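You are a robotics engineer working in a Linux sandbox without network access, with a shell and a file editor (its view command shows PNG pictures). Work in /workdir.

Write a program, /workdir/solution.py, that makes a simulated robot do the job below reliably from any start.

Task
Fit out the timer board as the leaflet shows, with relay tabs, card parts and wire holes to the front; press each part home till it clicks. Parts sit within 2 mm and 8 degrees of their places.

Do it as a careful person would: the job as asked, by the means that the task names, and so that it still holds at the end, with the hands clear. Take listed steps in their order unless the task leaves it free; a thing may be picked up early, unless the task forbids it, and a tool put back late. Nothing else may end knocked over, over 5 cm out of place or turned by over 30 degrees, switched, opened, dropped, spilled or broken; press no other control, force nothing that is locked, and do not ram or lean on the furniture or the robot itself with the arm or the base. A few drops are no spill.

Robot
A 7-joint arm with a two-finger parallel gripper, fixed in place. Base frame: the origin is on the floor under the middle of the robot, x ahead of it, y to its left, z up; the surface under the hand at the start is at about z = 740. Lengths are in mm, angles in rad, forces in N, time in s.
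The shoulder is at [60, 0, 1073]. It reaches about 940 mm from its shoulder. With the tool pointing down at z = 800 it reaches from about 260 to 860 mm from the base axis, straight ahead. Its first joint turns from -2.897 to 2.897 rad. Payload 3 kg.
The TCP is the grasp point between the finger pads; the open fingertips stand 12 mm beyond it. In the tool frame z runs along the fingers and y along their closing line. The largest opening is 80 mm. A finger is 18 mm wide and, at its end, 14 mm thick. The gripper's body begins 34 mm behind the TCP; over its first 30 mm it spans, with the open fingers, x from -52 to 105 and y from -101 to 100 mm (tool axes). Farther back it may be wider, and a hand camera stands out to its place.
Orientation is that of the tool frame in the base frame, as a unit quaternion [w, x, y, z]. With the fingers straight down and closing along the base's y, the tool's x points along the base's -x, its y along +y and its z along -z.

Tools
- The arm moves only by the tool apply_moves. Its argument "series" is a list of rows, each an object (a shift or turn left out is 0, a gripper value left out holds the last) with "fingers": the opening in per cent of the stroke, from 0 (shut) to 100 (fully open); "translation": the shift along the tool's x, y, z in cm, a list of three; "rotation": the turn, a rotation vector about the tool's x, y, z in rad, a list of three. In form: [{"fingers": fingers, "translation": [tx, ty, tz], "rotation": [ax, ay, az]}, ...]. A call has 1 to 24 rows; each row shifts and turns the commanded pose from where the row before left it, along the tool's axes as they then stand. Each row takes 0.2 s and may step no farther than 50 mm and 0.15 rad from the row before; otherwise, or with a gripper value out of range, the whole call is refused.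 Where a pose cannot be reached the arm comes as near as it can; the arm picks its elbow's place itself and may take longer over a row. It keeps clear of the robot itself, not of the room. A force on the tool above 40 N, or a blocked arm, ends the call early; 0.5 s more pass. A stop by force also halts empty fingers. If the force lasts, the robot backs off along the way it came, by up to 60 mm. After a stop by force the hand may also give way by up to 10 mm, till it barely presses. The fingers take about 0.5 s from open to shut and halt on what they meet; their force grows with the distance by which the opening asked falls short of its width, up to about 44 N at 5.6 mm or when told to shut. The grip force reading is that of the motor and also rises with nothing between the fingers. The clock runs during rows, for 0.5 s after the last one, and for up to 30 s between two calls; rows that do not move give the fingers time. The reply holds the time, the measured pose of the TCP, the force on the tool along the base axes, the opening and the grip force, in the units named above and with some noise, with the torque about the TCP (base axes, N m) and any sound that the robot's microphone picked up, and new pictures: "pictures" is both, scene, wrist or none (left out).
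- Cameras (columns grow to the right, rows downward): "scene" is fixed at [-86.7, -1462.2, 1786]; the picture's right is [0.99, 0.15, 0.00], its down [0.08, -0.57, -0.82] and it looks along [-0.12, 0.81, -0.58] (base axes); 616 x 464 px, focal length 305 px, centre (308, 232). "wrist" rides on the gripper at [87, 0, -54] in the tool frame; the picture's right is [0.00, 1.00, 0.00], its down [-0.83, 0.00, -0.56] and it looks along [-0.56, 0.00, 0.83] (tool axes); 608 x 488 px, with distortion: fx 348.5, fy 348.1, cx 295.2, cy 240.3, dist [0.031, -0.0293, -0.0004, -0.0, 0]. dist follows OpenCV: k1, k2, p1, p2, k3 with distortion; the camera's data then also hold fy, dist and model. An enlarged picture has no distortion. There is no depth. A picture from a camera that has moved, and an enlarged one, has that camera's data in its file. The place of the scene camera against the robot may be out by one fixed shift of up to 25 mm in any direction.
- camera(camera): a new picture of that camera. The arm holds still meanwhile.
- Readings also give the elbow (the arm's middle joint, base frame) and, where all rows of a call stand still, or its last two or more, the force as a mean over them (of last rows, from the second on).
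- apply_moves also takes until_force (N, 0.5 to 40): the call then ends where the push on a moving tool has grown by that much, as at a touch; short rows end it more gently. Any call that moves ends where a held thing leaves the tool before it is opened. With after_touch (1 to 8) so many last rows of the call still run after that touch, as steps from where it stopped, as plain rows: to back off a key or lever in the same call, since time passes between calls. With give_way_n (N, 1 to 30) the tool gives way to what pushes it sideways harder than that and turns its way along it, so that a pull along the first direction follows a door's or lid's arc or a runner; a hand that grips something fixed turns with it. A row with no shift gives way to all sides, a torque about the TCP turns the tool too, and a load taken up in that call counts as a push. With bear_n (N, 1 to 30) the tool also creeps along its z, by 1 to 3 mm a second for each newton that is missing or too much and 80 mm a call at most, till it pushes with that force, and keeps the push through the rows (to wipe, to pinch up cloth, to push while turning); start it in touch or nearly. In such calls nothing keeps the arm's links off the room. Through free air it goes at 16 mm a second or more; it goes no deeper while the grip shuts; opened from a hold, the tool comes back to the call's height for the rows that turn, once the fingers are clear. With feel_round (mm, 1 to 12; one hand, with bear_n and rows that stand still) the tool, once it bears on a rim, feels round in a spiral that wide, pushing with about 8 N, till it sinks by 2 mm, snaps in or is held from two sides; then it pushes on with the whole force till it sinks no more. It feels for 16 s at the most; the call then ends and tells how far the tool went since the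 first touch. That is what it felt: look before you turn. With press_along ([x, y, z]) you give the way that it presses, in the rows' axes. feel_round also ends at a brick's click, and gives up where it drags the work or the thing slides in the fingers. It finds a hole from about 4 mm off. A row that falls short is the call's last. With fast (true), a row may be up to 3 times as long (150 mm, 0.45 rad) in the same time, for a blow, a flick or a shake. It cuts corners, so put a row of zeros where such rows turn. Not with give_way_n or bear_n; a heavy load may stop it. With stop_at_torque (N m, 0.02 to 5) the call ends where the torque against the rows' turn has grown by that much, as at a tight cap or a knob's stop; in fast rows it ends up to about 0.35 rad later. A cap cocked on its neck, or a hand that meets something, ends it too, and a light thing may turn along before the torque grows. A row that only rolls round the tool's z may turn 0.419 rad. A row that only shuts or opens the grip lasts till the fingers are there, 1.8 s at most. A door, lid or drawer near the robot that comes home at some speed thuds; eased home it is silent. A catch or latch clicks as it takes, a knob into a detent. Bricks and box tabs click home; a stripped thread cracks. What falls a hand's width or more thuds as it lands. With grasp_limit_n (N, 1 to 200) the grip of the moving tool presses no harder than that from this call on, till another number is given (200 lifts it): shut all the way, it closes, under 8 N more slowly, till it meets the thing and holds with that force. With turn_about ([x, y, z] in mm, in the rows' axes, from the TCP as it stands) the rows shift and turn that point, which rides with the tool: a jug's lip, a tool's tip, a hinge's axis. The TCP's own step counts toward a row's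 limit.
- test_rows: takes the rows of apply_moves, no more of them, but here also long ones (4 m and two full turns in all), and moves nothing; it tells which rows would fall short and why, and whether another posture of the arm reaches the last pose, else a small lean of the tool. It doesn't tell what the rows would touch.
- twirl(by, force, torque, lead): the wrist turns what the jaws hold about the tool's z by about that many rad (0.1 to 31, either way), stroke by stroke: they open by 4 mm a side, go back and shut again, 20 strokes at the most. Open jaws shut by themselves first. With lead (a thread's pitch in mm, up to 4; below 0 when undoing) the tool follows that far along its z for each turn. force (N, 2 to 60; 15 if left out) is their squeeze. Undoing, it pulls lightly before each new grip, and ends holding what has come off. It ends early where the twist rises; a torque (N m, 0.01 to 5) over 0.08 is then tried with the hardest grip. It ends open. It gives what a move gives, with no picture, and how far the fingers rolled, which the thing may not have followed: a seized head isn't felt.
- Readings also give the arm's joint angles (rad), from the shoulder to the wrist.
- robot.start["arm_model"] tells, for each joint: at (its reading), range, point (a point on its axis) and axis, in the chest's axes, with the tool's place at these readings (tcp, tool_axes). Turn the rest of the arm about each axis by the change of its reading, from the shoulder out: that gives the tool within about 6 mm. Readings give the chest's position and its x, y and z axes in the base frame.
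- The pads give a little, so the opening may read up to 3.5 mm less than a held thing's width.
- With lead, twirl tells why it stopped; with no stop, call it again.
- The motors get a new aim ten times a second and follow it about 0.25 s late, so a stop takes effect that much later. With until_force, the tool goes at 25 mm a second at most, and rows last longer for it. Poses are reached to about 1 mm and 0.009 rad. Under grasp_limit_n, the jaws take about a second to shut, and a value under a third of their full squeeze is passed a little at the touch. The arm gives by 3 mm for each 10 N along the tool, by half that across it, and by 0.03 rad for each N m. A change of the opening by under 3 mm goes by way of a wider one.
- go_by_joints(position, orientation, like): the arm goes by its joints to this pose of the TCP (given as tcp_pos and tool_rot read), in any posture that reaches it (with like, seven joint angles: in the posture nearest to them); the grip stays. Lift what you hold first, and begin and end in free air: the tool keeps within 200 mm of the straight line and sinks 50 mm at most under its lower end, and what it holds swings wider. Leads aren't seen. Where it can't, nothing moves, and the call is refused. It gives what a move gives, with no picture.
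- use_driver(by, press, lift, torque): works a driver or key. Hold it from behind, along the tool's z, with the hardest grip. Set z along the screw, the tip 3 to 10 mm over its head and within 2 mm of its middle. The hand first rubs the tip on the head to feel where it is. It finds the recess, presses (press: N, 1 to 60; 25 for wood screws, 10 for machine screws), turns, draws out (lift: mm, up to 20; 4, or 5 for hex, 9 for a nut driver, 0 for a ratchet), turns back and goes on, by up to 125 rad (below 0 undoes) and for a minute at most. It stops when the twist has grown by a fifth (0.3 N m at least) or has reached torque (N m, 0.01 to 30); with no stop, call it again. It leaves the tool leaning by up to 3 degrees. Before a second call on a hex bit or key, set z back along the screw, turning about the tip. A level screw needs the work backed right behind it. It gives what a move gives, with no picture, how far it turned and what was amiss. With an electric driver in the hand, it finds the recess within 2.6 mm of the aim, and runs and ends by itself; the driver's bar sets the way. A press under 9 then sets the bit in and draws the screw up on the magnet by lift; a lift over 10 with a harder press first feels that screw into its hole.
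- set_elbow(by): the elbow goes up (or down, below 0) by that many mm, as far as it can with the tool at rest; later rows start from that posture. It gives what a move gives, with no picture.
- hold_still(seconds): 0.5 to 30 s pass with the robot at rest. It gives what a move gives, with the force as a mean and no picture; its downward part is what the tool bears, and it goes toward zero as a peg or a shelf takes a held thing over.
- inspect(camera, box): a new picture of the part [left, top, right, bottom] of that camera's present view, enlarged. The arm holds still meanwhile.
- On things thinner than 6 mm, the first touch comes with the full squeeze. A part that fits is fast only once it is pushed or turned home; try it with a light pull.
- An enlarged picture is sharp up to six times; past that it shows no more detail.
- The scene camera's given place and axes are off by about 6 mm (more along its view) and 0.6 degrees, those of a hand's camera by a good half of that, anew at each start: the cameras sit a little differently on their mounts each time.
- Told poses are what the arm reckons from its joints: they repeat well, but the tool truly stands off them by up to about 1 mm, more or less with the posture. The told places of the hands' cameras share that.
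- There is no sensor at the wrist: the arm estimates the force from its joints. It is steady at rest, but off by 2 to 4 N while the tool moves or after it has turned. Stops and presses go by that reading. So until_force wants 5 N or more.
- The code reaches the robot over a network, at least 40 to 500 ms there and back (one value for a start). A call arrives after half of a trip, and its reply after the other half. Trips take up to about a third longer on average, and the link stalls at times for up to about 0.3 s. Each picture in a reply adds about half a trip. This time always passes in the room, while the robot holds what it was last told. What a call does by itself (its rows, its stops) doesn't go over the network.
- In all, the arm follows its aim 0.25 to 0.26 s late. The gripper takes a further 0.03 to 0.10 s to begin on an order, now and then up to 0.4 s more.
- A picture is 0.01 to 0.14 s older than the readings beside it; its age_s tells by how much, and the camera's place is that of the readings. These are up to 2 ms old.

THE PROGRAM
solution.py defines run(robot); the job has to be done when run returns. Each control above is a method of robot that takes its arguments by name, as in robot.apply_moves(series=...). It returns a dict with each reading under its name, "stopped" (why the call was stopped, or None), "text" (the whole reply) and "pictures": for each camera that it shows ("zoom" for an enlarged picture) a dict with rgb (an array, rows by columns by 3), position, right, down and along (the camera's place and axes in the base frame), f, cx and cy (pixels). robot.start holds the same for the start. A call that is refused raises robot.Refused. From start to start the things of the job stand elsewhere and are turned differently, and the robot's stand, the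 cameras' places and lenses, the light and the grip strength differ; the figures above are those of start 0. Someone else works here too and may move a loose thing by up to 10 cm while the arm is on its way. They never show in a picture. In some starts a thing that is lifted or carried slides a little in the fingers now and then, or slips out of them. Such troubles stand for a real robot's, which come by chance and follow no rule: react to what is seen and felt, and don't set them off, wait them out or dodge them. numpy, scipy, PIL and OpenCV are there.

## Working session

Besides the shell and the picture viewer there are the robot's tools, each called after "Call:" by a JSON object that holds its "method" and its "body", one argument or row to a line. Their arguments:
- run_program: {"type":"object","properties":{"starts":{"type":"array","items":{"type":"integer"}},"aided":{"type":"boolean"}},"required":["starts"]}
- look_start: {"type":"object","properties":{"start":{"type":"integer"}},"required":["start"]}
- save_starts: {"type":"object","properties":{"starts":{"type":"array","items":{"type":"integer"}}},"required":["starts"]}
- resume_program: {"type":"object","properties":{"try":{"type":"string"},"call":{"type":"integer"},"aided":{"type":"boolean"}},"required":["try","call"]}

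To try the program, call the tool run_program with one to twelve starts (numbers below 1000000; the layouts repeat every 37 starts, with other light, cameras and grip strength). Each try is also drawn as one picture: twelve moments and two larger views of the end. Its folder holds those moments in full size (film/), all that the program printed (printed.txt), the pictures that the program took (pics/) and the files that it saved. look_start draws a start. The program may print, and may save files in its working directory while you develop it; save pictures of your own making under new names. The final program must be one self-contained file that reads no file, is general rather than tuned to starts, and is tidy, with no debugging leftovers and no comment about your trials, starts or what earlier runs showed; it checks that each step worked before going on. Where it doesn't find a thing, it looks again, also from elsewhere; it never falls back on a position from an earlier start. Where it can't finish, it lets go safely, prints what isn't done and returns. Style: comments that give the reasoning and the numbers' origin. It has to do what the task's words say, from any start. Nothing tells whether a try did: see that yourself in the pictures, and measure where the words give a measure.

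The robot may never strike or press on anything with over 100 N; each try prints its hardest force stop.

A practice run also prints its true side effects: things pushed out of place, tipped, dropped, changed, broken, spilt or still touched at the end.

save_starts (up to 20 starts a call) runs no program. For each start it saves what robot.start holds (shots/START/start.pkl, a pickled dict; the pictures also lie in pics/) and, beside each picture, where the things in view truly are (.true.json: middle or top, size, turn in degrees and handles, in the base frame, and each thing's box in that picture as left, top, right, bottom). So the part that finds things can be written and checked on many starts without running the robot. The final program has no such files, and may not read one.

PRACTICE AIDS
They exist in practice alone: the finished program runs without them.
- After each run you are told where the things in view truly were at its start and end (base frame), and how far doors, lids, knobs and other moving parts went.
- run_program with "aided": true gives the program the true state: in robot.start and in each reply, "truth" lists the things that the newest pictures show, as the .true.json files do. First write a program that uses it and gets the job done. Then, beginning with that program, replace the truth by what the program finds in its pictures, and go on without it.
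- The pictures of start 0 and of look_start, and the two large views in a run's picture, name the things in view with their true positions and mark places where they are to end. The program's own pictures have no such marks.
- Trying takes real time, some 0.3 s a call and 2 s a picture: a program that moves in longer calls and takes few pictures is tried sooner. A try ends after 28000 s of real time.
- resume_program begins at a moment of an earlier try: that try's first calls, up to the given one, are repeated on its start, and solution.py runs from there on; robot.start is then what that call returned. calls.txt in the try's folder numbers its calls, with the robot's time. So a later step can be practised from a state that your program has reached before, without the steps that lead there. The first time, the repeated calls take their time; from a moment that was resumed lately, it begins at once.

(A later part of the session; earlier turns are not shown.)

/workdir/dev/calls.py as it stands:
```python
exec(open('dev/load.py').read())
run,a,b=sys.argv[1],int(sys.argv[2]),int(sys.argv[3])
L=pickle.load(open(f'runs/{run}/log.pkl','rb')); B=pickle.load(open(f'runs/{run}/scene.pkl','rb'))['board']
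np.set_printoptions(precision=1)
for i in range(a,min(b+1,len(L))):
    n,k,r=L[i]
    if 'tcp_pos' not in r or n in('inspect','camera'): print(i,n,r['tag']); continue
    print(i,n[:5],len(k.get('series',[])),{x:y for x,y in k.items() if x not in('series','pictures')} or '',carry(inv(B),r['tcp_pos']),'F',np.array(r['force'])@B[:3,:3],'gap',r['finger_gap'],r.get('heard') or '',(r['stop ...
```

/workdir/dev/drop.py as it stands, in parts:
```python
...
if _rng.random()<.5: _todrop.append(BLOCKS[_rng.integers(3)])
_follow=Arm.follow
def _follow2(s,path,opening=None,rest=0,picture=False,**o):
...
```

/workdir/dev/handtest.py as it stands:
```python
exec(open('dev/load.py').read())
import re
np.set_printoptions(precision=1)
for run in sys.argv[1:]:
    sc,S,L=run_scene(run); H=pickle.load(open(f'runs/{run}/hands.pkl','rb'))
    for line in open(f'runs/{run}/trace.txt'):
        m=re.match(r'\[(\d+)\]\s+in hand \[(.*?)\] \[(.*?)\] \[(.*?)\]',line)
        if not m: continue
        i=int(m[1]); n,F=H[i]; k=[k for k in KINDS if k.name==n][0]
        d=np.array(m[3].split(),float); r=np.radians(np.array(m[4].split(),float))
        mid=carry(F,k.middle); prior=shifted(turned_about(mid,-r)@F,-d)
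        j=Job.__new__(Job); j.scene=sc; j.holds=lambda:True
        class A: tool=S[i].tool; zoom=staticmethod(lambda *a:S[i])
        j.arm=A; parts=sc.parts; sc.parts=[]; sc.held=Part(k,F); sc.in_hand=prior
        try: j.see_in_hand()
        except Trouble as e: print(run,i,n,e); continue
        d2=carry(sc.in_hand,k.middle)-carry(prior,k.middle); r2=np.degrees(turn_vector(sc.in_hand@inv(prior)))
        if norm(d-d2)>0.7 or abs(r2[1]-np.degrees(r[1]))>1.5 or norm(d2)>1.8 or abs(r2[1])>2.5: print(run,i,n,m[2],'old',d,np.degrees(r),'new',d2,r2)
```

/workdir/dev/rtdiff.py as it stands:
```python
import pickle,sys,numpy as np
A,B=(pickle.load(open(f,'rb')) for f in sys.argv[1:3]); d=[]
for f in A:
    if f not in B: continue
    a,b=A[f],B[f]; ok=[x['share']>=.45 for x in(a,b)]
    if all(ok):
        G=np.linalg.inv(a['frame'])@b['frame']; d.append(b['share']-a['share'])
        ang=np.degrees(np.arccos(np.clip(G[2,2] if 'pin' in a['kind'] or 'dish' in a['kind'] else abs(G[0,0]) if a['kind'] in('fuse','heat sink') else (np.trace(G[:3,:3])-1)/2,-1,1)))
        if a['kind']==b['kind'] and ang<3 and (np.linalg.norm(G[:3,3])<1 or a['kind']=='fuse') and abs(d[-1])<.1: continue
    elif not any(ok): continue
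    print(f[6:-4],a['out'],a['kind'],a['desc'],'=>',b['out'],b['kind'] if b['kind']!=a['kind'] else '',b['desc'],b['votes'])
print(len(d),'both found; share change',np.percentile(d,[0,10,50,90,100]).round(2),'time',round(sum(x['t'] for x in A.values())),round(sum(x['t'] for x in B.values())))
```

```bash
cd /workdir && sed -i "s/        i=int(m\[1\]); n,F=H\[i\]; k=\[k for k in KINDS if k.name==n\]\[0\]/&\n        if not re.search(os.environ.get('K',''),n): continue/" dev/handtest.py && K="relay|sink" T=575 ./py dev/handtest.py $(cd runs; ls -d 019_* 018_* 020_*) | cut -c1-170
```

```text
018_start27 144 heat sink 0.37, 0.38, 0.54, 0.28 old [-10.   -0.1   1.7] [-0.  -0.3 -0. ] new [-0.6 -0.6 -0.2] [ 0.   0.8 -0. ]
018_start27 153 heat sink 0.47, 0.67, 0.38, 0.56 old [-4.9 -0.  -0.6] [ 0.   1.9 -0. ] new [-4.9 -0.  -0.6] [0.  1.9 0. ]
018_start27 189 heat sink 0.63, 0.64, 0.55, 0.59 old [ 0.9 -0.5  0.4] [ 0.  -1.3 -0. ] new [0.2 0.1 0.8] [ 0.  -1.1 -0. ]
018_start27 421 blue relay 0.68, 0.69, 0.65, 0.69 old [0.2 0.3 2.7] [0.  0.1 0. ] new [0.2 0.3 2.7] [ 0.   0.1 -0. ]
018_start36 237 blue relay 0.87, 0.72, 0.86, 0.86 old [ 0.3 -0.2  3.7] [ 0. -0. -0.] new [ 0.3 -0.2  3.7] [ 0. -0. -0.]
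019_start1 269 blue relay 0.79, 0.8, 0.69, 0.66 old [ 0.3 -0.1  8.5] [ 0.  -0.5 -0. ] new [ 0.3 -0.1  8.5] [-0.  -0.5  0. ]
019_start17 312 yellow relay 0.91, 0.89, 0.77, 0.78 old [ 0.1 -0.2 13. ] [0.  1.2 0. ] new [ 0.1 -0.2 13. ] [0.  1.2 0. ]
019_start24 273 blue relay 0.67, 0.67, 0.68, 0.65 old [0.3 0.  2.9] [ 0.  -0.3 -0. ] new [0.3 0.  2.9] [-0.  -0.3 -0. ]
019_start30 233 blue relay 0.83, 0.83, 0.83, 0.8 old [0.4 0.1 2.9] [-0.   0.2 -0. ] new [0.4 0.1 2.9] [0.  0.2 0. ]
019_start8 306 blue relay 0.69, 0.68, 0.68, 0.69 old [0.5 0.5 2.4] [-0.   0.2 -0. ] new [0.5 0.5 2.4] [-0.   0.2 -0. ]
020_start0 345 yellow relay 0.75, 0.57, 0.63, 0.55 old [-0.2  0.1  3.5] [-0.  -4.3 -0. ] new [-0.5  0.1  3.9] [ 0.  -4.4 -0. ]
020_start10 792 yellow relay 0.63, 0.63, 0.63, 0.58 old [0.9 0.5 2.5] [ 0.   1.2 -0. ] new [0.9 0.5 2.5] [-0.   0.8 -0. ]
020_start11 509 blue relay 0.84, 0.83, 0.83, 0.63 old [0.5 0.1 3. ] [-0.  -0.8  0. ] new [0.5 0.1 3. ] [-0.  -0.8  0. ]
020_start22 622 yellow relay 0.62, 0.63, 0.62, 0.62 old [0.1 0.  2.5] [ 0.  -0.2 -0. ] new [ 0.1 -0.   2.5] [ 0.  -0.4 -0. ]
```

```bash
cd /workdir && sleep 200; cat tmp/rt/d.txt; ./py dev/rtdiff.py tmp/rt/old_rest.pkl tmp/rt/new_rest.pkl | cut -c1-200
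```

```text
487 cases 605 s
019_start17_34 [0.62] purple logic card [-235.4   47.4    4.7] yaw 0 tilt 3 => [0.69]  [-235.4   47.7    2.3] yaw 0 tilt 4 [0, -29, 0, -43, -37, 0, 0, -37, 0, -43, -29, 0]
487 both found; share change [-0.06  0.    0.    0.    0.07] time 1305 605
```

```bash
cd /workdir && ps aux | grep -c "dev/rt.py" ; sed -i 's/^_todrop=.*/_todrop=[SINK,[BLUE_RELAY,YELLOW_RELAY][_rng.integers(2)],BLOCKS[_rng.integers(3)],PIN]/; /^if _rng.random()<.5: _todrop/d' dev/drop.py && sed -i 's/^_follow=Arm.follow/_todrop=[k for k in _todrop if _rng.random()<.6] or [SINK]\n&/' dev/drop.py && cat dev/drop.py && ./build "$(cat dev/drop.py)" && T=500 ./py dev/plantest.py 7 20 2>&1 | tail -12
```

```text
1
# stress hook: lets some parts fall on the way
import os as _os
_rng=np.random.default_rng(int.from_bytes(_os.urandom(4),'little'))
_todrop=[SINK,[BLUE_RELAY,YELLOW_RELAY][_rng.integers(2)],BLOCKS[_rng.integers(3)],PIN]
_todrop=[k for k in _todrop if _rng.random()<.6] or [SINK]
_follow=Arm.follow
def _follow2(s,path,opening=None,rest=0,picture=False,**o):
    sc=_S[0]
    if sc and sc.held and sc.held.kind in _todrop and len(path)>9 and not o and norm((path[-1]-path[0])[:2,3])>40:
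        _todrop.remove(sc.held.kind); k=int(_rng.uniform(.15,.9)*len(path)); r=_follow(s,path[:k])
        if r: return r
        _follow(s,path[k:k+1],opening=s.gap+10); _follow(s,[],opening=0,rest=3); say('DROPPED',sc.held.kind.name,_b(s.tool[:3,3]))
        s.aim=s.tool; return 'dropped by the hook'
    return _follow(s,path,opening,rest,picture,**o)
Arm.follow=_follow2
7  medium terminal block [156. -18.  12.] tilt 90 -> [-345. -145.   -0.] tilt 0  own 1.3 leans 30 60 [-11.6   0.   19.3] 16s
7 total 23
20 total 3
```

Call:
{"method": "run_program", "body": {
  "starts": [10,11,20,22,28,16,2,9,13,31]
}}

```text
start 10: the program ran to its end; ended at 684 s after 409 calls; force stops 0; side effects: none; picture: runs/023_start10/film.png
truly, at the start (base frame, mm): finned heat sink middle [470.0, 235.0, 753.0], turned -62.0 degrees; orange push pin middle [380.0, 490.0, 751.0], turned -82.0 degrees; red display card middle [329.0, 520.0, 770.0], turned -45.0 degrees; purple logic card middle [365.0, 556.0, 770.0], turned -45.0 degrees; cartridge fuse middle [699.0, 230.0, 756.0], turned -45.0 degrees; cartridge fuse middle [672.0, 203.0, 756.0], turned -45.0 degrees; blue relay middle [284.0, 372.0, 761.0], turned 138.0 degrees; yellow relay middle [412.0, 310.0, 761.0], turned 117.0 degrees; blue relay middle [354.0, 369.0, 761.0], turned 75.0 degrees; short terminal block middle [531.0, 474.0, 751.0], turned -155.0 degrees; medium terminal block middle [579.0, 210.0, 751.0], turned 90.0 degrees; long terminal block middle [497.0, 161.0, 751.0], turned -105.0 degrees; leaflet middle [679.0, 515.0, 873.0], turned -43.0 degrees
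truly, at the end (base frame, mm): finned heat sink middle [579.0, 339.0, 781.0], turned -45.0 degrees; orange push pin middle [600.0, 318.0, 773.0], turned 45.0 degrees; orange push pin middle [558.0, 360.0, 773.0], turned 45.0 degrees; red display card middle [483.0, 449.0, 785.0], turned -45.0 degrees; purple logic card middle [532.0, 401.0, 785.0], turned -45.0 degrees; cartridge fuse middle [514.0, 273.0, 769.0], turned 135.0 degrees; cartridge fuse middle [539.0, 299.0, 769.0], turned -45.0 degrees; blue relay middle [491.0, 367.0, 781.0], turned -45.0 degrees; yellow relay middle [465.0, 393.0, 781.0], turned -45.0 degrees; blue relay middle [438.0, 421.0, 781.0], turned -45.0 degrees; short terminal block middle [398.0, 384.0, 772.0], turned -45.0 degrees; medium terminal block middle [424.0, 358.0, 772.0], turned -45.0 degrees; long terminal block middle [456.0, 326.0, 772.0], turned -45.0 degrees; leaflet middle [679.0, 515.0, 873.0], turned -43.0 degrees; red trackball ball middle [710.0, 77.0, 764.0], turned 69.0 degrees
push pin: no click, 11.2 mm short
blue relay: the arm stopped on its way (dropped by the hook)
All parts are fitted.

start 11: the program ran to its end; ended at 808 s after 384 calls; force stops 0; side effects: none; picture: runs/023_start11/film.png
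truly, at the start (base frame, mm): finned heat sink middle [516.0, 382.0, 753.0], turned -11.0 degrees; red display card middle [364.0, 697.0, 770.0], turned -45.0 degrees; purple logic card middle [400.0, 733.0, 770.0], turned -45.0 degrees; blue relay middle [297.0, 547.0, 761.0], turned -76.0 degrees; yellow relay middle [453.0, 461.0, 761.0], turned 43.0 degrees; blue relay middle [416.0, 498.0, 761.0], turned -47.0 degrees; medium terminal block middle [559.0, 297.0, 751.0], turned -45.0 degrees; long terminal block middle [600.0, 268.0, 751.0], turned -70.0 degrees
truly, at the end (base frame, mm): finned heat sink middle [614.0, 516.0, 781.0], turned 136.0 degrees; orange push pin middle [593.0, 537.0, 773.0], turned -70.0 degrees; orange push pin middle [636.0, 494.0, 773.0], turned 104.0 degrees; red display card middle [518.0, 626.0, 785.0], turned -45.0 degrees; purple logic card middle [567.0, 578.0, 785.0], turned -45.0 degrees; cartridge fuse middle [549.0, 451.0, 769.0], turned -45.0 degrees; cartridge fuse middle [575.0, 476.0, 769.0], turned 135.0 degrees; blue relay middle [527.0, 544.0, 781.0], turned -45.0 degrees; yellow relay middle [500.0, 571.0, 781.0], turned -45.0 degrees; blue relay middle [473.0, 598.0, 781.0], turned -45.0 degrees; short terminal block middle [433.0, 561.0, 772.0], turned -45.0 degrees; medium terminal block middle [459.0, 535.0, 772.0], turned -45.0 degrees; long terminal block middle [491.0, 503.0, 772.0], turned -45.0 degrees; leaflet middle [709.0, 670.0, 873.0], turned -46.0 degrees; red trackball ball middle [760.0, 268.0, 764.0], turned 30.0 degrees
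heat sink: the arm stopped on its way (dropped by the hook)
blue relay: the arm stopped on its way (dropped by the hook)
All parts are fitted.

start 20: the program ran to its end; ended at 1113 s after 529 calls; force stops 0; side effects: none; picture: runs/023_start20/film.png
truly, at the start (base frame, mm): finned heat sink middle [532.0, 268.0, 753.0], turned 155.0 degrees; red display card middle [400.0, 591.0, 770.0], turned -45.0 degrees; purple logic card middle [436.0, 627.0, 770.0], turned -45.0 degrees; cartridge fuse middle [770.0, 301.0, 756.0], turned -45.0 degrees; cartridge fuse middle [743.0, 274.0, 756.0], turned -45.0 degrees; blue relay middle [317.0, 450.0, 761.0], turned -135.0 degrees; yellow relay middle [473.0, 331.0, 761.0], turned 11.0 degrees; blue relay middle [450.0, 415.0, 761.0], turned -50.0 degrees; short terminal block middle [662.0, 135.0, 751.0], turned 136.0 degrees; medium terminal block middle [841.0, 339.0, 751.0], turned -131.0 degrees; long terminal block middle [602.0, 220.0, 751.0], turned -21.0 degrees
truly, at the end (base frame, mm): finned heat sink middle [650.0, 410.0, 781.0], turned -45.0 degrees; orange push pin middle [671.0, 388.0, 773.0], turned -130.0 degrees; orange push pin middle [629.0, 431.0, 773.0], turned 30.0 degrees; red display card middle [553.0, 519.0, 785.0], turned -45.0 degrees; purple logic card middle [602.0, 472.0, 785.0], turned -45.0 degrees; cartridge fuse middle [585.0, 344.0, 769.0], turned 135.0 degrees; cartridge fuse middle [610.0, 370.0, 769.0], turned 135.0 degrees; blue relay middle [562.0, 438.0, 781.0], turned -45.0 degrees; yellow relay middle [535.0, 465.0, 781.0], turned -46.0 degrees; blue relay middle [508.0, 491.0, 781.0], turned -45.0 degrees; short terminal block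 middle [469.0, 455.0, 772.0], turned -45.0 degrees; medium terminal block middle [494.0, 429.0, 772.0], turned -45.0 degrees; long terminal block middle [527.0, 397.0, 772.0], turned -45.0 degrees; leaflet middle [722.0, 603.0, 873.0], turned -47.0 degrees; small white dish middle [766.0, 141.0, 750.0], turned 53.0 degrees
heat sink: the arm stopped on its way (dropped by the hook)
heat sink: the hand met something on its way down
heat sink: the hand met something on its way down
heat sink: the hand met something on its way down
push pin: the arm stopped on its way (dropped by the hook)
blue relay: the arm stopped on its way (dropped by the hook)
All parts are fitted.

start 22: the program ran to its end; ended at 780 s after 424 calls; force stops 0; side effects: none; picture: runs/023_start22/film.png
truly, at the start (base frame, mm): finned heat sink middle [553.0, 298.0, 753.0], turned 131.0 degrees; orange push pin middle [434.0, 729.0, 751.0], turned -137.0 degrees; orange push pin middle [330.0, 477.0, 751.0], turned -151.0 degrees; red display card middle [400.0, 591.0, 770.0], turned -45.0 degrees; purple logic card middle [436.0, 627.0, 770.0], turned -45.0 degrees; cartridge fuse middle [770.0, 301.0, 756.0], turned -45.0 degrees; cartridge fuse middle [743.0, 274.0, 756.0], turned -45.0 degrees; blue relay middle [395.0, 442.0, 761.0], turned 139.0 degrees; yellow relay middle [503.0, 269.0, 761.0], turned 20.0 degrees; blue relay middle [430.0, 499.0, 761.0], turned -65.0 degrees; short terminal block middle [602.0, 201.0, 751.0], turned -177.0 degrees; long terminal block middle [659.0, 329.0, 757.0], turned 20.0 degrees
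truly, at the end (base frame, mm): finned heat sink middle [650.0, 409.0, 781.0], turned -45.0 degrees; orange push pin middle [671.0, 388.0, 773.0], turned -49.0 degrees; orange push pin middle [629.0, 431.0, 773.0], turned 152.0 degrees; red display card middle [553.0, 519.0, 785.0], turned -45.0 degrees; purple logic card middle [602.0, 472.0, 785.0], turned -45.0 degrees; cartridge fuse middle [585.0, 344.0, 769.0], turned -45.0 degrees; cartridge fuse middle [610.0, 370.0, 769.0], turned 135.0 degrees; blue relay middle [509.0, 492.0, 781.0], turned -45.0 degrees; yellow relay middle [535.0, 465.0, 781.0], turned -45.0 degrees; blue relay middle [562.0, 438.0, 781.0], turned -45.0 degrees; short terminal block middle [469.0, 455.0, 772.0], turned -45.0 degrees; medium terminal block middle [494.0, 429.0, 772.0], turned -45.0 degrees; long terminal block middle [527.0, 397.0, 772.0], turned -44.0 degrees; leaflet middle [719.0, 566.0, 873.0], turned -43.0 degrees; red trackball ball middle [740.0, 125.0, 764.0], turned 46.0 degrees; small white dish middle [740.0, 125.0, 750.0], turned 46.0 degrees
heat sink: it didn't come up with the hand
blue relay: the arm stopped on its way (dropped by the hook)
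All parts are fitted.

start 28: the program ran to its end; ended at 738 s after 424 calls; force stops 0; side effects: none; picture: runs/023_start28/film.png
truly, at the start (base frame, mm): finned heat sink middle [550.0, 178.0, 753.0], turned -10.0 degrees; orange push pin middle [271.0, 503.0, 751.0], turned 138.0 degrees; orange push pin middle [658.0, 407.0, 751.0], turned -153.0 degrees; red display card middle [400.0, 520.0, 770.0], turned -45.0 degrees; purple logic card middle [436.0, 556.0, 770.0], turned -45.0 degrees; cartridge fuse middle [770.0, 230.0, 756.0], turned -45.0 degrees; cartridge fuse middle [743.0, 203.0, 756.0], turned -45.0 degrees; blue relay middle [297.0, 411.0, 761.0], turned -72.0 degrees; yellow relay middle [459.0, 226.0, 761.0], turned 29.0 degrees; blue relay middle [358.0, 382.0, 761.0], turned -75.0 degrees; short terminal block middle [469.0, 293.0, 751.0], turned -56.0 degrees; medium terminal block middle [719.0, 290.0, 751.0], turned 86.0 degrees; long terminal block middle [409.0, 279.0, 751.0], turned 106.0 degrees
truly, at the end (base frame, mm): finned heat sink middle [650.0, 339.0, 781.0], turned -45.0 degrees; orange push pin middle [671.0, 318.0, 773.0], turned 166.0 degrees; orange push pin middle [629.0, 360.0, 773.0], turned 105.0 degrees; red display card middle [553.0, 449.0, 785.0], turned -45.0 degrees; purple logic card middle [602.0, 401.0, 785.0], turned -45.0 degrees; cartridge fuse middle [585.0, 274.0, 769.0], turned -45.0 degrees; cartridge fuse middle [611.0, 299.0, 769.0], turned 135.0 degrees; blue relay middle [562.0, 367.0, 781.0], turned -45.0 degrees; yellow relay middle [535.0, 394.0, 781.0], turned -45.0 degrees; blue relay middle [508.0, 421.0, 781.0], turned -45.0 degrees; short terminal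 block middle [469.0, 384.0, 772.0], turned -45.0 degrees; medium terminal block middle [494.0, 359.0, 772.0], turned -45.0 degrees; long terminal block middle [527.0, 326.0, 772.0], turned -45.0 degrees; leaflet middle [736.0, 509.0, 873.0], turned -47.0 degrees; red trackball ball middle [755.0, 59.0, 764.0], turned 48.0 degrees; small white dish middle [755.0, 59.0, 750.0], turned 48.0 degrees
blue relay: the arm stopped on its way (dropped by the hook)
short terminal block: the arm stopped on its way (dropped by the hook)
All parts are fitted.

start 16: the program ran to its end; ended at 996 s after 484 calls; force stops 0; side effects: none; picture: runs/023_start16/film.png
truly, at the start (base frame, mm): finned heat sink middle [698.0, 340.0, 753.0], turned 113.0 degrees; red display card middle [258.0, 591.0, 770.0], turned -45.0 degrees; purple logic card middle [294.0, 627.0, 770.0], turned -45.0 degrees; cartridge fuse middle [629.0, 301.0, 756.0], turned -45.0 degrees; cartridge fuse middle [602.0, 274.0, 756.0], turned -45.0 degrees; blue relay middle [225.0, 472.0, 761.0], turned -25.0 degrees; yellow relay middle [392.0, 328.0, 761.0], turned 18.0 degrees; blue relay middle [294.0, 373.0, 761.0], turned -24.0 degrees; short terminal block middle [591.0, 365.0, 751.0], turned -142.0 degrees; medium terminal block middle [443.0, 226.0, 751.0], turned 86.0 degrees; long terminal block middle [542.0, 298.0, 754.0], turned -27.0 degrees; red trackball ball middle [628.0, 135.0, 764.0], turned 44.0 degrees; small white dish middle [628.0, 135.0, 750.0], turned 44.0 degrees; teal t-shirt middle [786.0, -38.0, 784.0], its own corners (two of the hem, then the upper outer ends) [[725.0, -110.0, 743.0], [780.0, -18.0, 742.0], [818.0, -183.0, 752.0], [695.0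, -44.0, 741.0]], the middle of its top edge [886.0, 17.0, 744.0], 12% lying open
truly, at the end (base frame, mm): finned heat sink middle [508.0, 409.0, 781.0], turned 135.0 degrees; orange push pin middle [530.0, 388.0, 773.0], turned 167.0 degrees; orange push pin middle [487.0, 431.0, 773.0], turned -151.0 degrees; red display card middle [412.0, 520.0, 785.0], turned -45.0 degrees; purple logic card middle [461.0, 472.0, 785.0], turned -45.0 degrees; cartridge fuse middle [443.0, 345.0, 769.0], turned -45.0 degrees; cartridge fuse middle [469.0, 370.0, 769.0], turned -45.0 degrees; blue relay middle [421.0, 438.0, 781.0], turned -45.0 degrees; yellow relay middle [394.0, 465.0, 781.0], turned -45.0 degrees; blue relay middle [367.0, 491.0, 781.0], turned -45.0 degrees; short terminal block middle [327.0, 455.0, 772.0], turned -45.0 degrees; medium terminal block middle [353.0, 429.0, 772.0], turned -45.0 degrees; long terminal block middle [385.0, 397.0, 772.0], turned -45.0 degrees; leaflet middle [577.0, 617.0, 873.0], turned -43.0 degrees; small white dish middle [628.0, 135.0, 750.0], turned 44.0 degrees
heat sink: the arm stopped on its way (dropped by the hook)
push pin: the arm stopped on its way (dropped by the hook)
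short terminal block: the arm stopped on its way (dropped by the hook)
All parts are fitted.

start 2: the program ran to its end; ended at 1060 s after 576 calls; force stops 0; side effects: none; picture: runs/023_start2/film.png
truly, at the start (base frame, mm): finned heat sink middle [490.0, 312.0, 753.0], turned -125.0 degrees; orange push pin middle [436.0, 722.0, 751.0], turned 61.0 degrees; orange push pin middle [264.0, 592.0, 756.0], turned -151.0 degrees; red display card middle [364.0, 626.0, 770.0], turned -45.0 degrees; purple logic card middle [400.0, 662.0, 770.0], turned -45.0 degrees; cartridge fuse middle [735.0, 336.0, 756.0], turned -45.0 degrees; cartridge fuse middle [708.0, 309.0, 756.0], turned -45.0 degrees; blue relay middle [326.0, 456.0, 761.0], turned -40.0 degrees; yellow relay middle [461.0, 367.0, 761.0], turned 3.0 degrees; blue relay middle [388.0, 387.0, 761.0], turned -37.0 degrees; short terminal block middle [622.0, 291.0, 756.0], turned -93.0 degrees; medium terminal block middle [596.0, 211.0, 751.0], turned -113.0 degrees; long terminal block middle [540.0, 279.0, 751.0], turned 117.0 degrees
truly, at the end (base frame, mm): finned heat sink middle [615.0, 444.0, 781.0], turned -45.0 degrees; orange push pin middle [593.0, 466.0, 773.0], turned 154.0 degrees; orange push pin middle [636.0, 424.0, 773.0], turned -61.0 degrees; red display card middle [518.0, 555.0, 785.0], turned -45.0 degrees; purple logic card middle [567.0, 508.0, 785.0], turned -45.0 degrees; cartridge fuse middle [549.0, 380.0, 769.0], turned 135.0 degrees; cartridge fuse middle [575.0, 405.0, 769.0], turned 135.0 degrees; blue relay middle [473.0, 527.0, 781.0], turned -45.0 degrees; yellow relay middle [500.0, 500.0, 781.0], turned -45.0 degrees; blue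 relay middle [527.0, 473.0, 781.0], turned -45.0 degrees; short terminal block middle [433.0, 490.0, 772.0], turned -45.0 degrees; medium terminal block middle [459.0, 465.0, 772.0], turned -45.0 degrees; long terminal block middle [491.0, 432.0, 772.0], turned -45.0 degrees; leaflet middle [705.0, 634.0, 873.0], turned -46.0 degrees; small white dish middle [733.0, 167.0, 750.0], turned 59.0 degrees
heat sink: the arm stopped on its way (dropped by the hook)
push pin: the arm stopped on its way (dropped by the hook)
blue relay: the arm stopped on its way (dropped by the hook)
long terminal block: it didn't come up with the hand
long terminal block: the arm stopped on its way (dropped by the hook)
long terminal block: the hand met something on its way down
All parts are fitted.

start 9: the program ran to its end; ended at 1098 s after 542 calls; force stops 0; side effects: none; picture: runs/023_start9/film.png
truly, at the start (base frame, mm): finned heat sink middle [679.0, 37.0, 753.0], turned 161.0 degrees; orange push pin middle [314.0, 582.0, 751.0], turned 29.0 degrees; orange push pin middle [292.0, 521.0, 751.0], turned 11.0 degrees; red display card middle [400.0, 520.0, 770.0], turned -45.0 degrees; purple logic card middle [436.0, 556.0, 770.0], turned -45.0 degrees; cartridge fuse middle [770.0, 230.0, 756.0], turned -45.0 degrees; blue relay middle [313.0, 401.0, 761.0], turned 113.0 degrees; yellow relay middle [563.0, 205.0, 761.0], turned 70.0 degrees; blue relay middle [456.0, 325.0, 761.0], turned -143.0 degrees; medium terminal block middle [602.0, 120.0, 751.0], turned -36.0 degrees; long terminal block middle [851.0, 277.0, 751.0], turned 118.0 degrees
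truly, at the end (base frame, mm): finned heat sink middle [650.0, 339.0, 781.0], turned -45.0 degrees; orange push pin middle [671.0, 318.0, 773.0], turned 29.0 degrees; orange push pin middle [629.0, 360.0, 773.0], turned 31.0 degrees; red display card middle [553.0, 449.0, 785.0], turned -45.0 degrees; purple logic card middle [602.0, 401.0, 785.0], turned -45.0 degrees; cartridge fuse middle [585.0, 274.0, 769.0], turned -45.0 degrees; cartridge fuse middle [611.0, 299.0, 769.0], turned 135.0 degrees; blue relay middle [509.0, 421.0, 781.0], turned -45.0 degrees; yellow relay middle [535.0, 394.0, 781.0], turned -45.0 degrees; blue relay middle [562.0, 367.0, 781.0], turned -45.0 degrees; short terminal block middle [469.0, 384.0, 772.0], turned -45.0 degrees; medium terminal block middle [494.0, 358.0, 772.0], turned -45.0 degrees; long terminal block middle [527.0, 326.0, 772.0], turned -45.0 degrees; leaflet middle [665.0, 547.0, 873.0], turned -47.0 degrees; red trackball ball middle [779.0, 72.0, 764.0], turned 45.0 degrees
heat sink: the arm stopped on its way (dropped by the hook)
push pin: the arm stopped on its way (dropped by the hook)
blue relay: the arm stopped on its way (dropped by the hook)
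All parts are fitted.

start 13: the program ran to its end; ended at 1084 s after 502 calls; force stops 0; side effects: none; picture: runs/023_start13/film.png
truly, at the start (base frame, mm): finned heat sink middle [586.0, 211.0, 753.0], turned -57.0 degrees; red display card middle [470.0, 520.0, 770.0], turned -45.0 degrees; purple logic card middle [507.0, 556.0, 770.0], turned -45.0 degrees; cartridge fuse middle [841.0, 230.0, 756.0], turned -45.0 degrees; cartridge fuse middle [814.0, 203.0, 756.0], turned -45.0 degrees; blue relay middle [500.0, 372.0, 761.0], turned 50.0 degrees; yellow relay middle [514.0, 241.0, 761.0], turned 48.0 degrees; blue relay middle [459.0, 326.0, 761.0], turned -76.0 degrees; short terminal block middle [691.0, 69.0, 751.0], turned 105.0 degrees; medium terminal block middle [810.0, 344.0, 751.0], turned -125.0 degrees; long terminal block middle [837.0, 304.0, 751.0], turned 113.0 degrees
truly, at the end (base frame, mm): finned heat sink middle [721.0, 339.0, 781.0], turned 135.0 degrees; orange push pin middle [699.0, 360.0, 773.0], turned 34.0 degrees; orange push pin middle [742.0, 318.0, 773.0], turned -149.0 degrees; red display card middle [624.0, 449.0, 785.0], turned -45.0 degrees; purple logic card middle [673.0, 401.0, 785.0], turned -45.0 degrees; cartridge fuse middle [656.0, 273.0, 769.0], turned 135.0 degrees; cartridge fuse middle [681.0, 299.0, 769.0], turned 135.0 degrees; blue relay middle [579.0, 421.0, 781.0], turned -45.0 degrees; yellow relay middle [606.0, 394.0, 781.0], turned -45.0 degrees; blue relay middle [633.0, 367.0, 781.0], turned -45.0 degrees; short terminal block middle [540.0, 384.0, 772.0], turned -45.0 degrees; medium terminal block middle [565.0, 358.0, 772.0], turned -45.0 degrees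; long terminal block middle [598.0, 326.0, 772.0], turned -45.0 degrees; leaflet middle [824.0, 517.0, 873.0], turned -45.0 degrees; red trackball ball middle [856.0, 85.0, 764.0], turned 27.0 degrees; small white dish middle [856.0, 85.0, 750.0], turned 27.0 degrees
yellow relay: the arm stopped on its way (dropped by the hook)
short terminal block: the arm stopped on its way (dropped by the hook)
All parts are fitted.

start 31: the program ran to its end; ended at 862 s after 496 calls; force stops 0; side effects: none; picture: runs/023_start31/film.png
truly, at the start (base frame, mm): finned heat sink middle [474.0, 280.0, 753.0], turned 113.0 degrees; orange push pin middle [301.0, 687.0, 751.0], turned -136.0 degrees; orange push pin middle [369.0, 729.0, 751.0], turned -83.0 degrees; red display card middle [329.0, 591.0, 770.0], turned -45.0 degrees; purple logic card middle [365.0, 627.0, 770.0], turned -45.0 degrees; cartridge fuse middle [699.0, 301.0, 756.0], turned -45.0 degrees; cartridge fuse middle [672.0, 274.0, 756.0], turned -45.0 degrees; blue relay middle [242.0, 468.0, 761.0], turned 11.0 degrees; yellow relay middle [346.0, 454.0, 761.0], turned 44.0 degrees; blue relay middle [381.0, 346.0, 761.0], turned -35.0 degrees; short terminal block middle [767.0, 410.0, 751.0], turned 81.0 degrees; medium terminal block middle [608.0, 327.0, 751.0], turned -103.0 degrees; long terminal block middle [494.0, 196.0, 751.0], turned -55.0 degrees
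truly, at the end (base frame, mm): finned heat sink middle [579.0, 409.0, 781.0], turned 135.0 degrees; orange push pin middle [558.0, 431.0, 773.0], turned -120.0 degrees; orange push pin middle [600.0, 388.0, 773.0], turned 165.0 degrees; red display card middle [483.0, 520.0, 785.0], turned -45.0 degrees; purple logic card middle [532.0, 472.0, 785.0], turned -45.0 degrees; cartridge fuse middle [514.0, 345.0, 769.0], turned -45.0 degrees; cartridge fuse middle [540.0, 370.0, 769.0], turned -45.0 degrees; blue relay middle [492.0, 438.0, 781.0], turned -45.0 degrees; yellow relay middle [465.0, 465.0, 781.0], turned -45.0 degrees; blue relay middle [438.0, 491.0, 781.0], turned -45.0 degrees; short terminal block middle [398.0, 455.0, 772.0], turned -45.0 degrees; medium terminal block middle [424.0, 429.0, 772.0], turned -45.0 degrees; long terminal block middle [456.0, 397.0, 772.0], turned -45.0 degrees; leaflet middle [622.0, 631.0, 873.0], turned -47.0 degrees; small white dish middle [688.0, 125.0, 750.0], turned 31.0 degrees
push pin: the arm stopped on its way (dropped by the hook)
push pin: it met something as it was set down
long terminal block: the arm stopped on its way (dropped by the hook)
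long terminal block: no click, -0.6 mm short
All parts are fitted.
```

```bash
cd /workdir && ls runs/023_start31; grep -B7 -A8 "no click, -0.6" runs/023_start31/trace.txt | cut -c1-175; echo; sed -n '/DROPPED heat/,/HOME/p' runs/023_start20/trace.txt | grep -v NOTHING | cut -c1-175; echo; grep -B3 -A6 "didn't come up" runs/023_start22/trace.txt runs/023_start2/trace.txt -h | cut -c1-175
```

```text
calls.txt
film
film.png
hands.pkl
log.pkl
pics
printed.txt
scene.pkl
solution.py
trace.txt
[434] !! long terminal block: the arm stopped on its way (dropped by the hook)
[447] examine lime [0.0, 0.07] NOTHING at [-48.6  39.2  22. ]
[456] examine lime [0.05, 0.66] long terminal block [ -7.7 -53.8  21.3] yaw -0 tilt 0
[465] examine lime [0.0, 0.03, 0.0] NOTHING at [-48.5  37.6  22. ]
[465] MOVE long terminal block own 0.4 final w 13 [ 0.  0. 25.] pick h -0 lean 0 put h 0 lean 0 cpu 12
[474]   picked share 0.73 [-0.1 -0.   0.1] gap 12.3 q [ 1.2  0.5 -0.4  2.2  0.4  0.5  1.3]
[476]   in hand [0.6, 0.6, 0.36, 0.36] [-0.4  0.   0. ] [-0.  0. -0.]
[484] !! long terminal block: no click, -0.6 mm short
[487]   in hand [0.56, 0.54, 0.57, 0.36] [-0. -0. -0.] [ 0.  -0.4  0. ]
[495]   HOME board 0.80 [ 0.1 -0.1  0.4] pushes 1 dz -0.1 snap
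[495] !! All parts are fitted.
[496] cpu 133 MB 288

[102] DROPPED heat sink [ 78.8 -56.1  74.5]
[102] !! heat sink: the arm stopped on its way (dropped by the hook)
[110] examine heat sink [0.82] heat sink [ 80.2 -79.   20.2] yaw 115 tilt 28
[110] MOVE heat sink own 0.4 final w 36 [-3.2  0.  22.9] pick h 110 lean 12 put h -180 lean 20 cpu 0
[119] examine heat sink [0.9] heat sink [ 80.4 -79.   20. ] yaw 114 tilt 28
[119] !! heat sink: the hand met something on its way down
[122] MOVE heat sink own 0.4 final w 36 [ 3.2 -0.  22.9] pick h -70 lean 12 put h -180 lean 20 cpu 0
[135] examine heat sink [0.33, 0.64] heat sink [ 79.4 -77.2  20.8] yaw 115 tilt 28
[135] !! heat sink: the hand met something on its way down
[135] MOVE heat sink own 0.4 final w 36 [-3.2  0.  22.9] pick h 110 lean 12 put h -180 lean 20 cpu 0
[147] examine heat sink [0.91] heat sink [ 80.3 -79.3  20.2] yaw 113 tilt 28
[147] !! heat sink: the hand met something on its way down
[150] MOVE heat sink own 0.4 final w 36 [-3.2  0.  22.9] pick h -71 lean 11 put h -180 lean 20 cpu 0
[161]   picked share 0.62 [0.2 0.  0.2] gap 35.5 q [ 0.4  0.5  0.1  2.1 -0.4  0.3 -3.3]
[164]   in hand [0.81, 0.82, 0.74, 0.76] [-0.7  0.3  0.5] [0.  0.6 0. ]
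[173]   HOME board 0.51 [-0.1  0.1  0.1] pushes 1 dz 0.3 

[66] bearings [570.5 429.4 739.9] leaflet [ 15.9 107.4   0. ] yaw 2 tilt 0 parts 14 missing [] cpu 43
[66] MOVE heat sink own 0.0 final w 36 [ 0.  0. 20.] pick h 86 lean 0 put h 90 lean 0 cpu 16
[81] examine heat sink [0.87] heat sink [  81.3 -104.2   -0.3] yaw 176 tilt 0
[81] !! heat sink: it didn't come up with the hand
[81] MOVE heat sink own 0.0 final w 36 [ 0.  0. 20.] pick h -94 lean 0 put h 90 lean 0 cpu 2
[95]   picked share 0.96 [-0.4 -0.1  0.1] gap 35.6 q [ 0.   0.7  0.5  2.1 -0.6  0.6 -2.9]
[98]   in hand [0.96, 0.62, 0.81, 0.57] [ 0.2 -0.1 -0.3] [-0.  -0.1  0. ]
[105]   HOME board 0.92 [-0.1 -0.3 -0.1] pushes 1 dz 0.0 
[105] MOVE push pin own 0.4 final w 13 [ 0.   0.  26.5] pick h 56 lean 1 put h 0 lean 0 cpu 1
[117]   picked share 0.90 [ 0.  -0.1  0.1] gap 11.7 q [ 1.2  0.5 -0.1  2.2  0.1  0.4  0.8]
--
[438]   HOME board 0.91 [-0.2  0.3 -0.1] pushes 1 dz 0.4 snap
[438] MOVE long terminal block own 0.1 final w 13 [ 0.   0.  23.5] pick h 162 lean 1 put h 0 lean 0 cpu 0
[456] examine lime [0.83] long terminal block [ 130.2 -123.     0.4] yaw 160 tilt 0
[456] !! long terminal block: it didn't come up with the hand
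[456] MOVE long terminal block own 0.1 final w 13 [ 0.   0.  23.5] pick h -20 lean 0 put h -180 lean 0 cpu 0
[471]   picked share 0.89 [ 0.   0.3 -0.3] gap 12.2 q [ 0.8  0.6 -0.3  2.2  0.3  0.5  1.4]
[475] DROPPED long terminal block [ 11.5 -63.9  78. ]
[475] !! long terminal block: the arm stopped on its way (dropped by the hook)
[483] examine lime [0.7] long terminal block [  74.7 -110.1    6.4] yaw -46 tilt 89
[483] MOVE long terminal block own 2.4 ROUGH to [  93.2 -138.4    6.3] yaw 44 tilt 89 w 34 [-1.5 -8.1 13. ] pick h 105 lean 0 put h -165 lean 0 cpu 6
```

View /workdir/runs/023_start31/film.png

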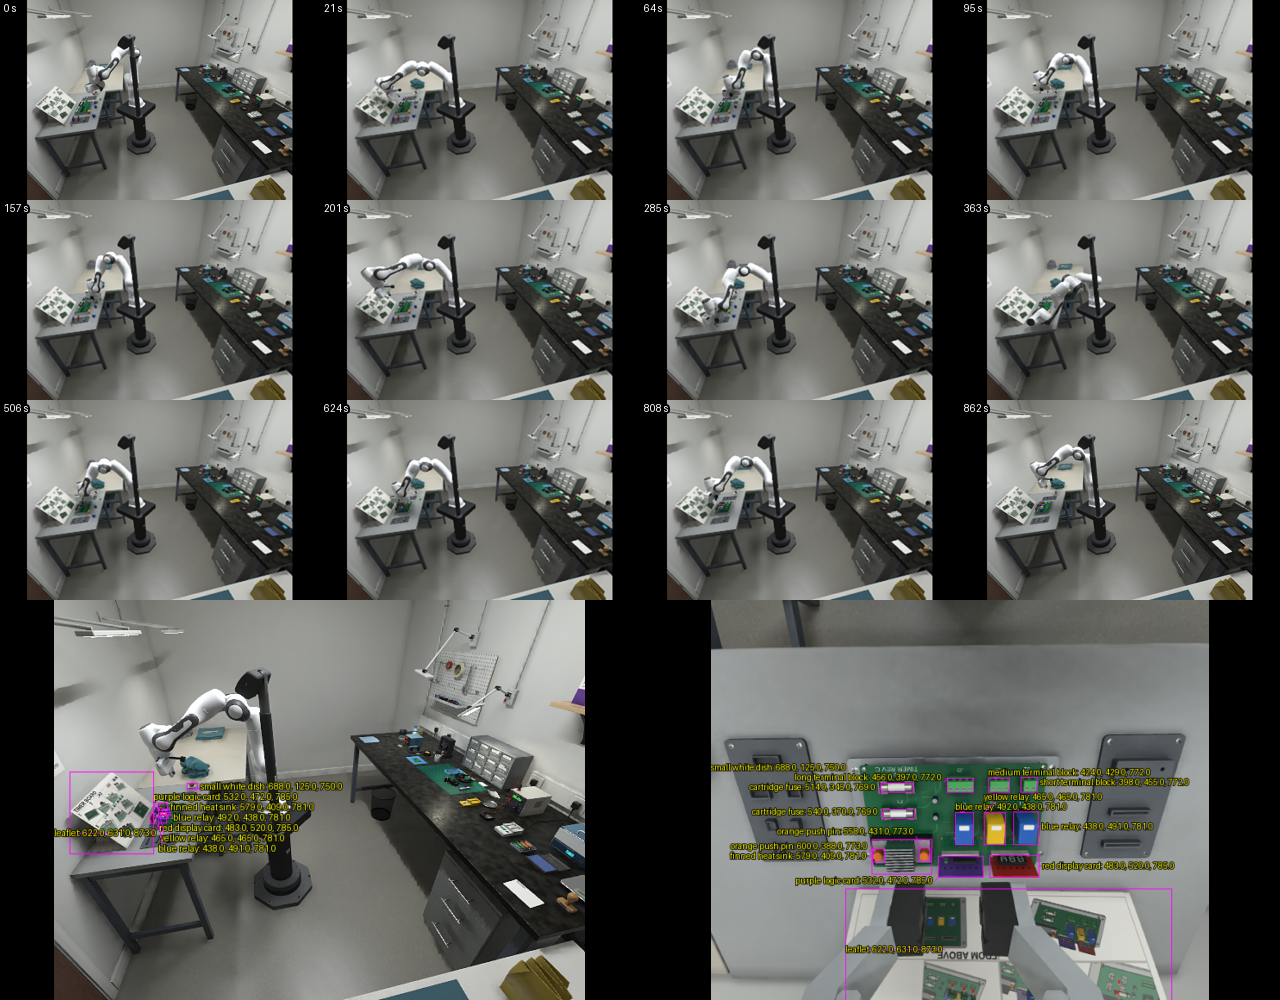

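```bash
cd /workdir && ./py dev/calls.py 023_start22 67 78; echo; ./py dev/calls.py 023_start2 441 452; echo; ./py dev/calls.py 023_start20 111 116;  ./py dev/calls.py 023_start20 124 129; ./py dev/calls.py 023_start20 152 161; ./py dev/calls.py 023_start31 466 495 | tail -26
```

```text
67 apply 18  [  80.9 -104.    50. ] F [0.8 0.6 1.5] gap 42.0  
68 inspect pick heat sink
69 apply 1  [  80.4 -104.6   40.4] F [ 0.2 -0.1  2. ] gap 42.0  
70 apply 1  [  81.1 -104.8   39.3] F [ 0.9 -0.6  2.1] gap 42.0  
71 apply 1  [  81.1 -104.9   39.2] F [ 0.8 -0.6  2. ] gap 42.0  
72 apply 1  [  81.1 -104.8   40.3] F [ 1.4 -0.7  1.6] gap 42.0  
73 apply 8 {'until_force': 8} [  80.9 -104.9   19.8] F [-0.5  1.1  0.1] gap 42.0  
74 apply 1  [  80.9 -104.9   19.8] F [-0.2  1.3  0. ] gap 35.6  
75 apply 6 {'until_force': 25} [  81.1 -104.5   39.3] F [-1.3 -0.4  0.8] gap 0.0  
76 apply 1  [  81.1 -104.4   39.5] F [-1.3 -0.4  0.6] gap 41.8  
77 apply 4  [  81.2 -104.5   69.4] F [-1.7 -0.8  0.4] gap 41.8  
78 apply 5  [  81.5 -124.6  135.2] F [-2.1 -0.4  0.6] gap 41.8  

441 apply 1  [ 134.4 -127.8   42.9] F [-1.1 -2.5  0.6] gap 19.2  
442 apply 1  [ 134.3 -128.    42.9] F [-1.3 -2.8  0.1] gap 19.2  
443 apply 1  [ 134.1 -128.1   44.3] F [-0.4 -2.8 -0.2] gap 19.2  
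444 apply 1  [ 134.1 -128.2   44.2] F [-0.6 -2.9 -0.1] gap 19.2  
445 apply 8 {'until_force': 8} [ 134.8 -127.7   22.8] F [-0.9  1.1  1.5] gap 19.2  
446 apply 1  [ 134.8 -127.7   23. ] F [-0.6  0.8  1.6] gap 19.2  
447 apply 1  [ 134.6 -128.7   24. ] F [-1.4  1.1  1.3] gap 19.2  
448 apply 1  [ 134.3 -128.    23.6] F [-1.3  0.2  1.9] gap 19.2  
449 apply 1  [ 134.3 -128.    23.6] F [-2.2  0.5  1.7] gap 12.2  
450 apply 6 {'until_force': 25} [ 134.3 -128.5   43.3] F [ 2.1  1.7 -0.6] gap 0.0  
451 apply 1  [ 134.4 -128.5   43.2] F [ 2.3  1.8 -0.7] gap 18.9  
452 apply 4  [ 134.2 -127.9   73.1] F [ 0.1  1.3 -1.7] gap 18.9  

111 apply 17  [ 79.1 -86.5  72.2] F [-0.2  1.8 -0.1] gap 42.0  
112 inspect pick heat sink
113 apply 1  [ 79.5 -87.1  62. ] F [ 1.   2.5 -0.8] gap 42.0  
114 apply 8 {'until_force': 8} [ 79.2 -87.3  60.8] F [-1.4 -1.   0.8] gap 42.0  stopped in row 3: the force on the tool changed by as much as was aske
115 apply 1  [ 79.4 -87.5  90.8] F [-1.5 -0.4  0.5] gap 42.0  
116 apply 6  [  88.  -102.3  155. ] F [ 0.1 -0.1  0.6] gap 42.0  
124 inspect pick heat sink
125 apply 1  [ 79.7 -86.8  61.9] F [-1.5 -2.1  2.2] gap 42.0  
126 apply 8 {'until_force': 8} [ 79.6 -87.   61.7] F [ 0.6 -0.3  2.1] gap 42.0  stopped in row 3: the force on the tool changed by as much as was aske
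127 apply 1  [ 79.3 -86.4  91. ] F [ 1.5  0.1 -1.4] gap 42.0  
128 apply 7  [ 80.8 -64.6 154.5] F [-0.   1.  -0.2] gap 42.0  
129 inspect examine heat sink
152 apply 18  [ 79.3 -87.6  72. ] F [-0.1 -0.9 -0.1] gap 42.0  
153 inspect pick heat sink
154 apply 1  [ 80.  -86.   61.7] F [ 0.4 -1.6 -1.7] gap 42.0  
155 apply 1  [ 80.2 -86.1  61.7] F [-0.4 -1.1 -1.1] gap 42.0  
156 apply 1  [ 80.  -86.1  61.8] F [-0.2 -1.8 -1.2] gap 42.0  
157 apply 1  [ 79.  -86.2  61.9] F [ 0.4 -1.6 -1.2] gap 42.0  
158 apply 8 {'until_force': 8} [ 78.6 -86.6  42.3] F [-0.1  0.4  1.6] gap 42.0  
159 apply 1  [ 79.6 -86.3  42.3] F [-0.9  0.2  0.4] gap 42.0  
160 apply 1  [ 79.4 -86.4  42.2] F [-0.5 -0.1  1.4] gap 35.5  
161 apply 6 {'until_force': 25} [ 78.8 -86.4  62.8] F [-0.   0.7 -2.5] gap 35.5  
470 apply 1  [ -7.8 -54.5  66.2] F [ 0.4  0.5 -2.7] gap 18.9  
471 apply 8 {'until_force': 8} [ -8.2 -54.5  46.8] F [-0.3  2.4 -0.8] gap 18.9  
472 apply 1  [ -8.1 -54.5  45.9] F [ 0.3  2.4 -1.2] gap 18.9  
473 apply 1  [ -8.2 -54.6  45.9] F [ 0.3  2.1 -1. ] gap 12.3  
474 apply 6 {'until_force': 25} [ -8.3 -54.9  66. ] F [-0.8  0.2  0.3] gap 12.3  
475 apply 6  [ -7.6 -54.5  66.9] F [-0.3 -0.6  0.5] gap 12.3  
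476 inspect hand long terminal block
477 camera press
478 apply 1  [ -8.8 -55.2  57.5] F [-0.4 -0.8  0.1] gap 12.3  
479 apply 1  [ -8.7 -55.2  57.3] F [-0.6 -1.   0.4] gap 12.3  
480 apply 1  [ -8.4 -54.2  58.6] F [-0.4 -1.1  0.9] gap 12.3  
481 apply 1  [ -8.4 -54.   57.2] F [-0.4 -1.3  1.2] gap 12.3  
482 apply 21 {'until_force': 21} [ -8.2 -54.4  44.4] F [ 1.2  0.1 -1.2] gap 12.3  stopped in row 20: the force on the tool changed by as much as was ask
483 apply 19 {'until_force': 30} [ -8.2 -54.5  44.3] F [-1.8 -0.6  2.1] gap 12.3  stopped in row 11: the force on the tool changed by as much as was ask
484 apply 2  [ -8.4 -54.4  44.3] F [ 0.8 -0.6  0. ] gap 12.3  
485 apply 8  [ -8.6 -54.7  67. ] F [-1.   0.4 -0.8] gap 12.3  
486 apply 6  [ -9.6 -54.6  65.8] F [-0.7  0.3 -0.2] gap 12.3  
487 inspect hand long terminal block
488 camera press
489 apply 1  [ -8.2 -54.8  58.6] F [-1.3  0.1  0.9] gap 12.3  
490 apply 1  [ -8.4 -55.   58.1] F [-1.4  0.4  1. ] gap 12.3  
491 apply 1  [ -8.9 -54.7  57.6] F [-1.6 -0.1  1.2] gap 12.3  
492 apply 21 {'until_force': 21} [ -8.3 -54.7  44.5] F [ 0.8 -0.6 -0.5] gap 12.3 snap stopped in row 19: the force on the tool changed by as much as was ask
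493 apply 2  [ -8.3 -54.7  44.5] F [ 3.1 -0.7  0. ] gap 12.3  
494 apply 1  [ -9.2 -54.5  44.8] F [ 0.7  0.  -0.2] gap 19.4  
495 apply 4  [ -9.4 -55.1  74.2] F [ 0.3  0.4 -0.2] gap 19.4  
```

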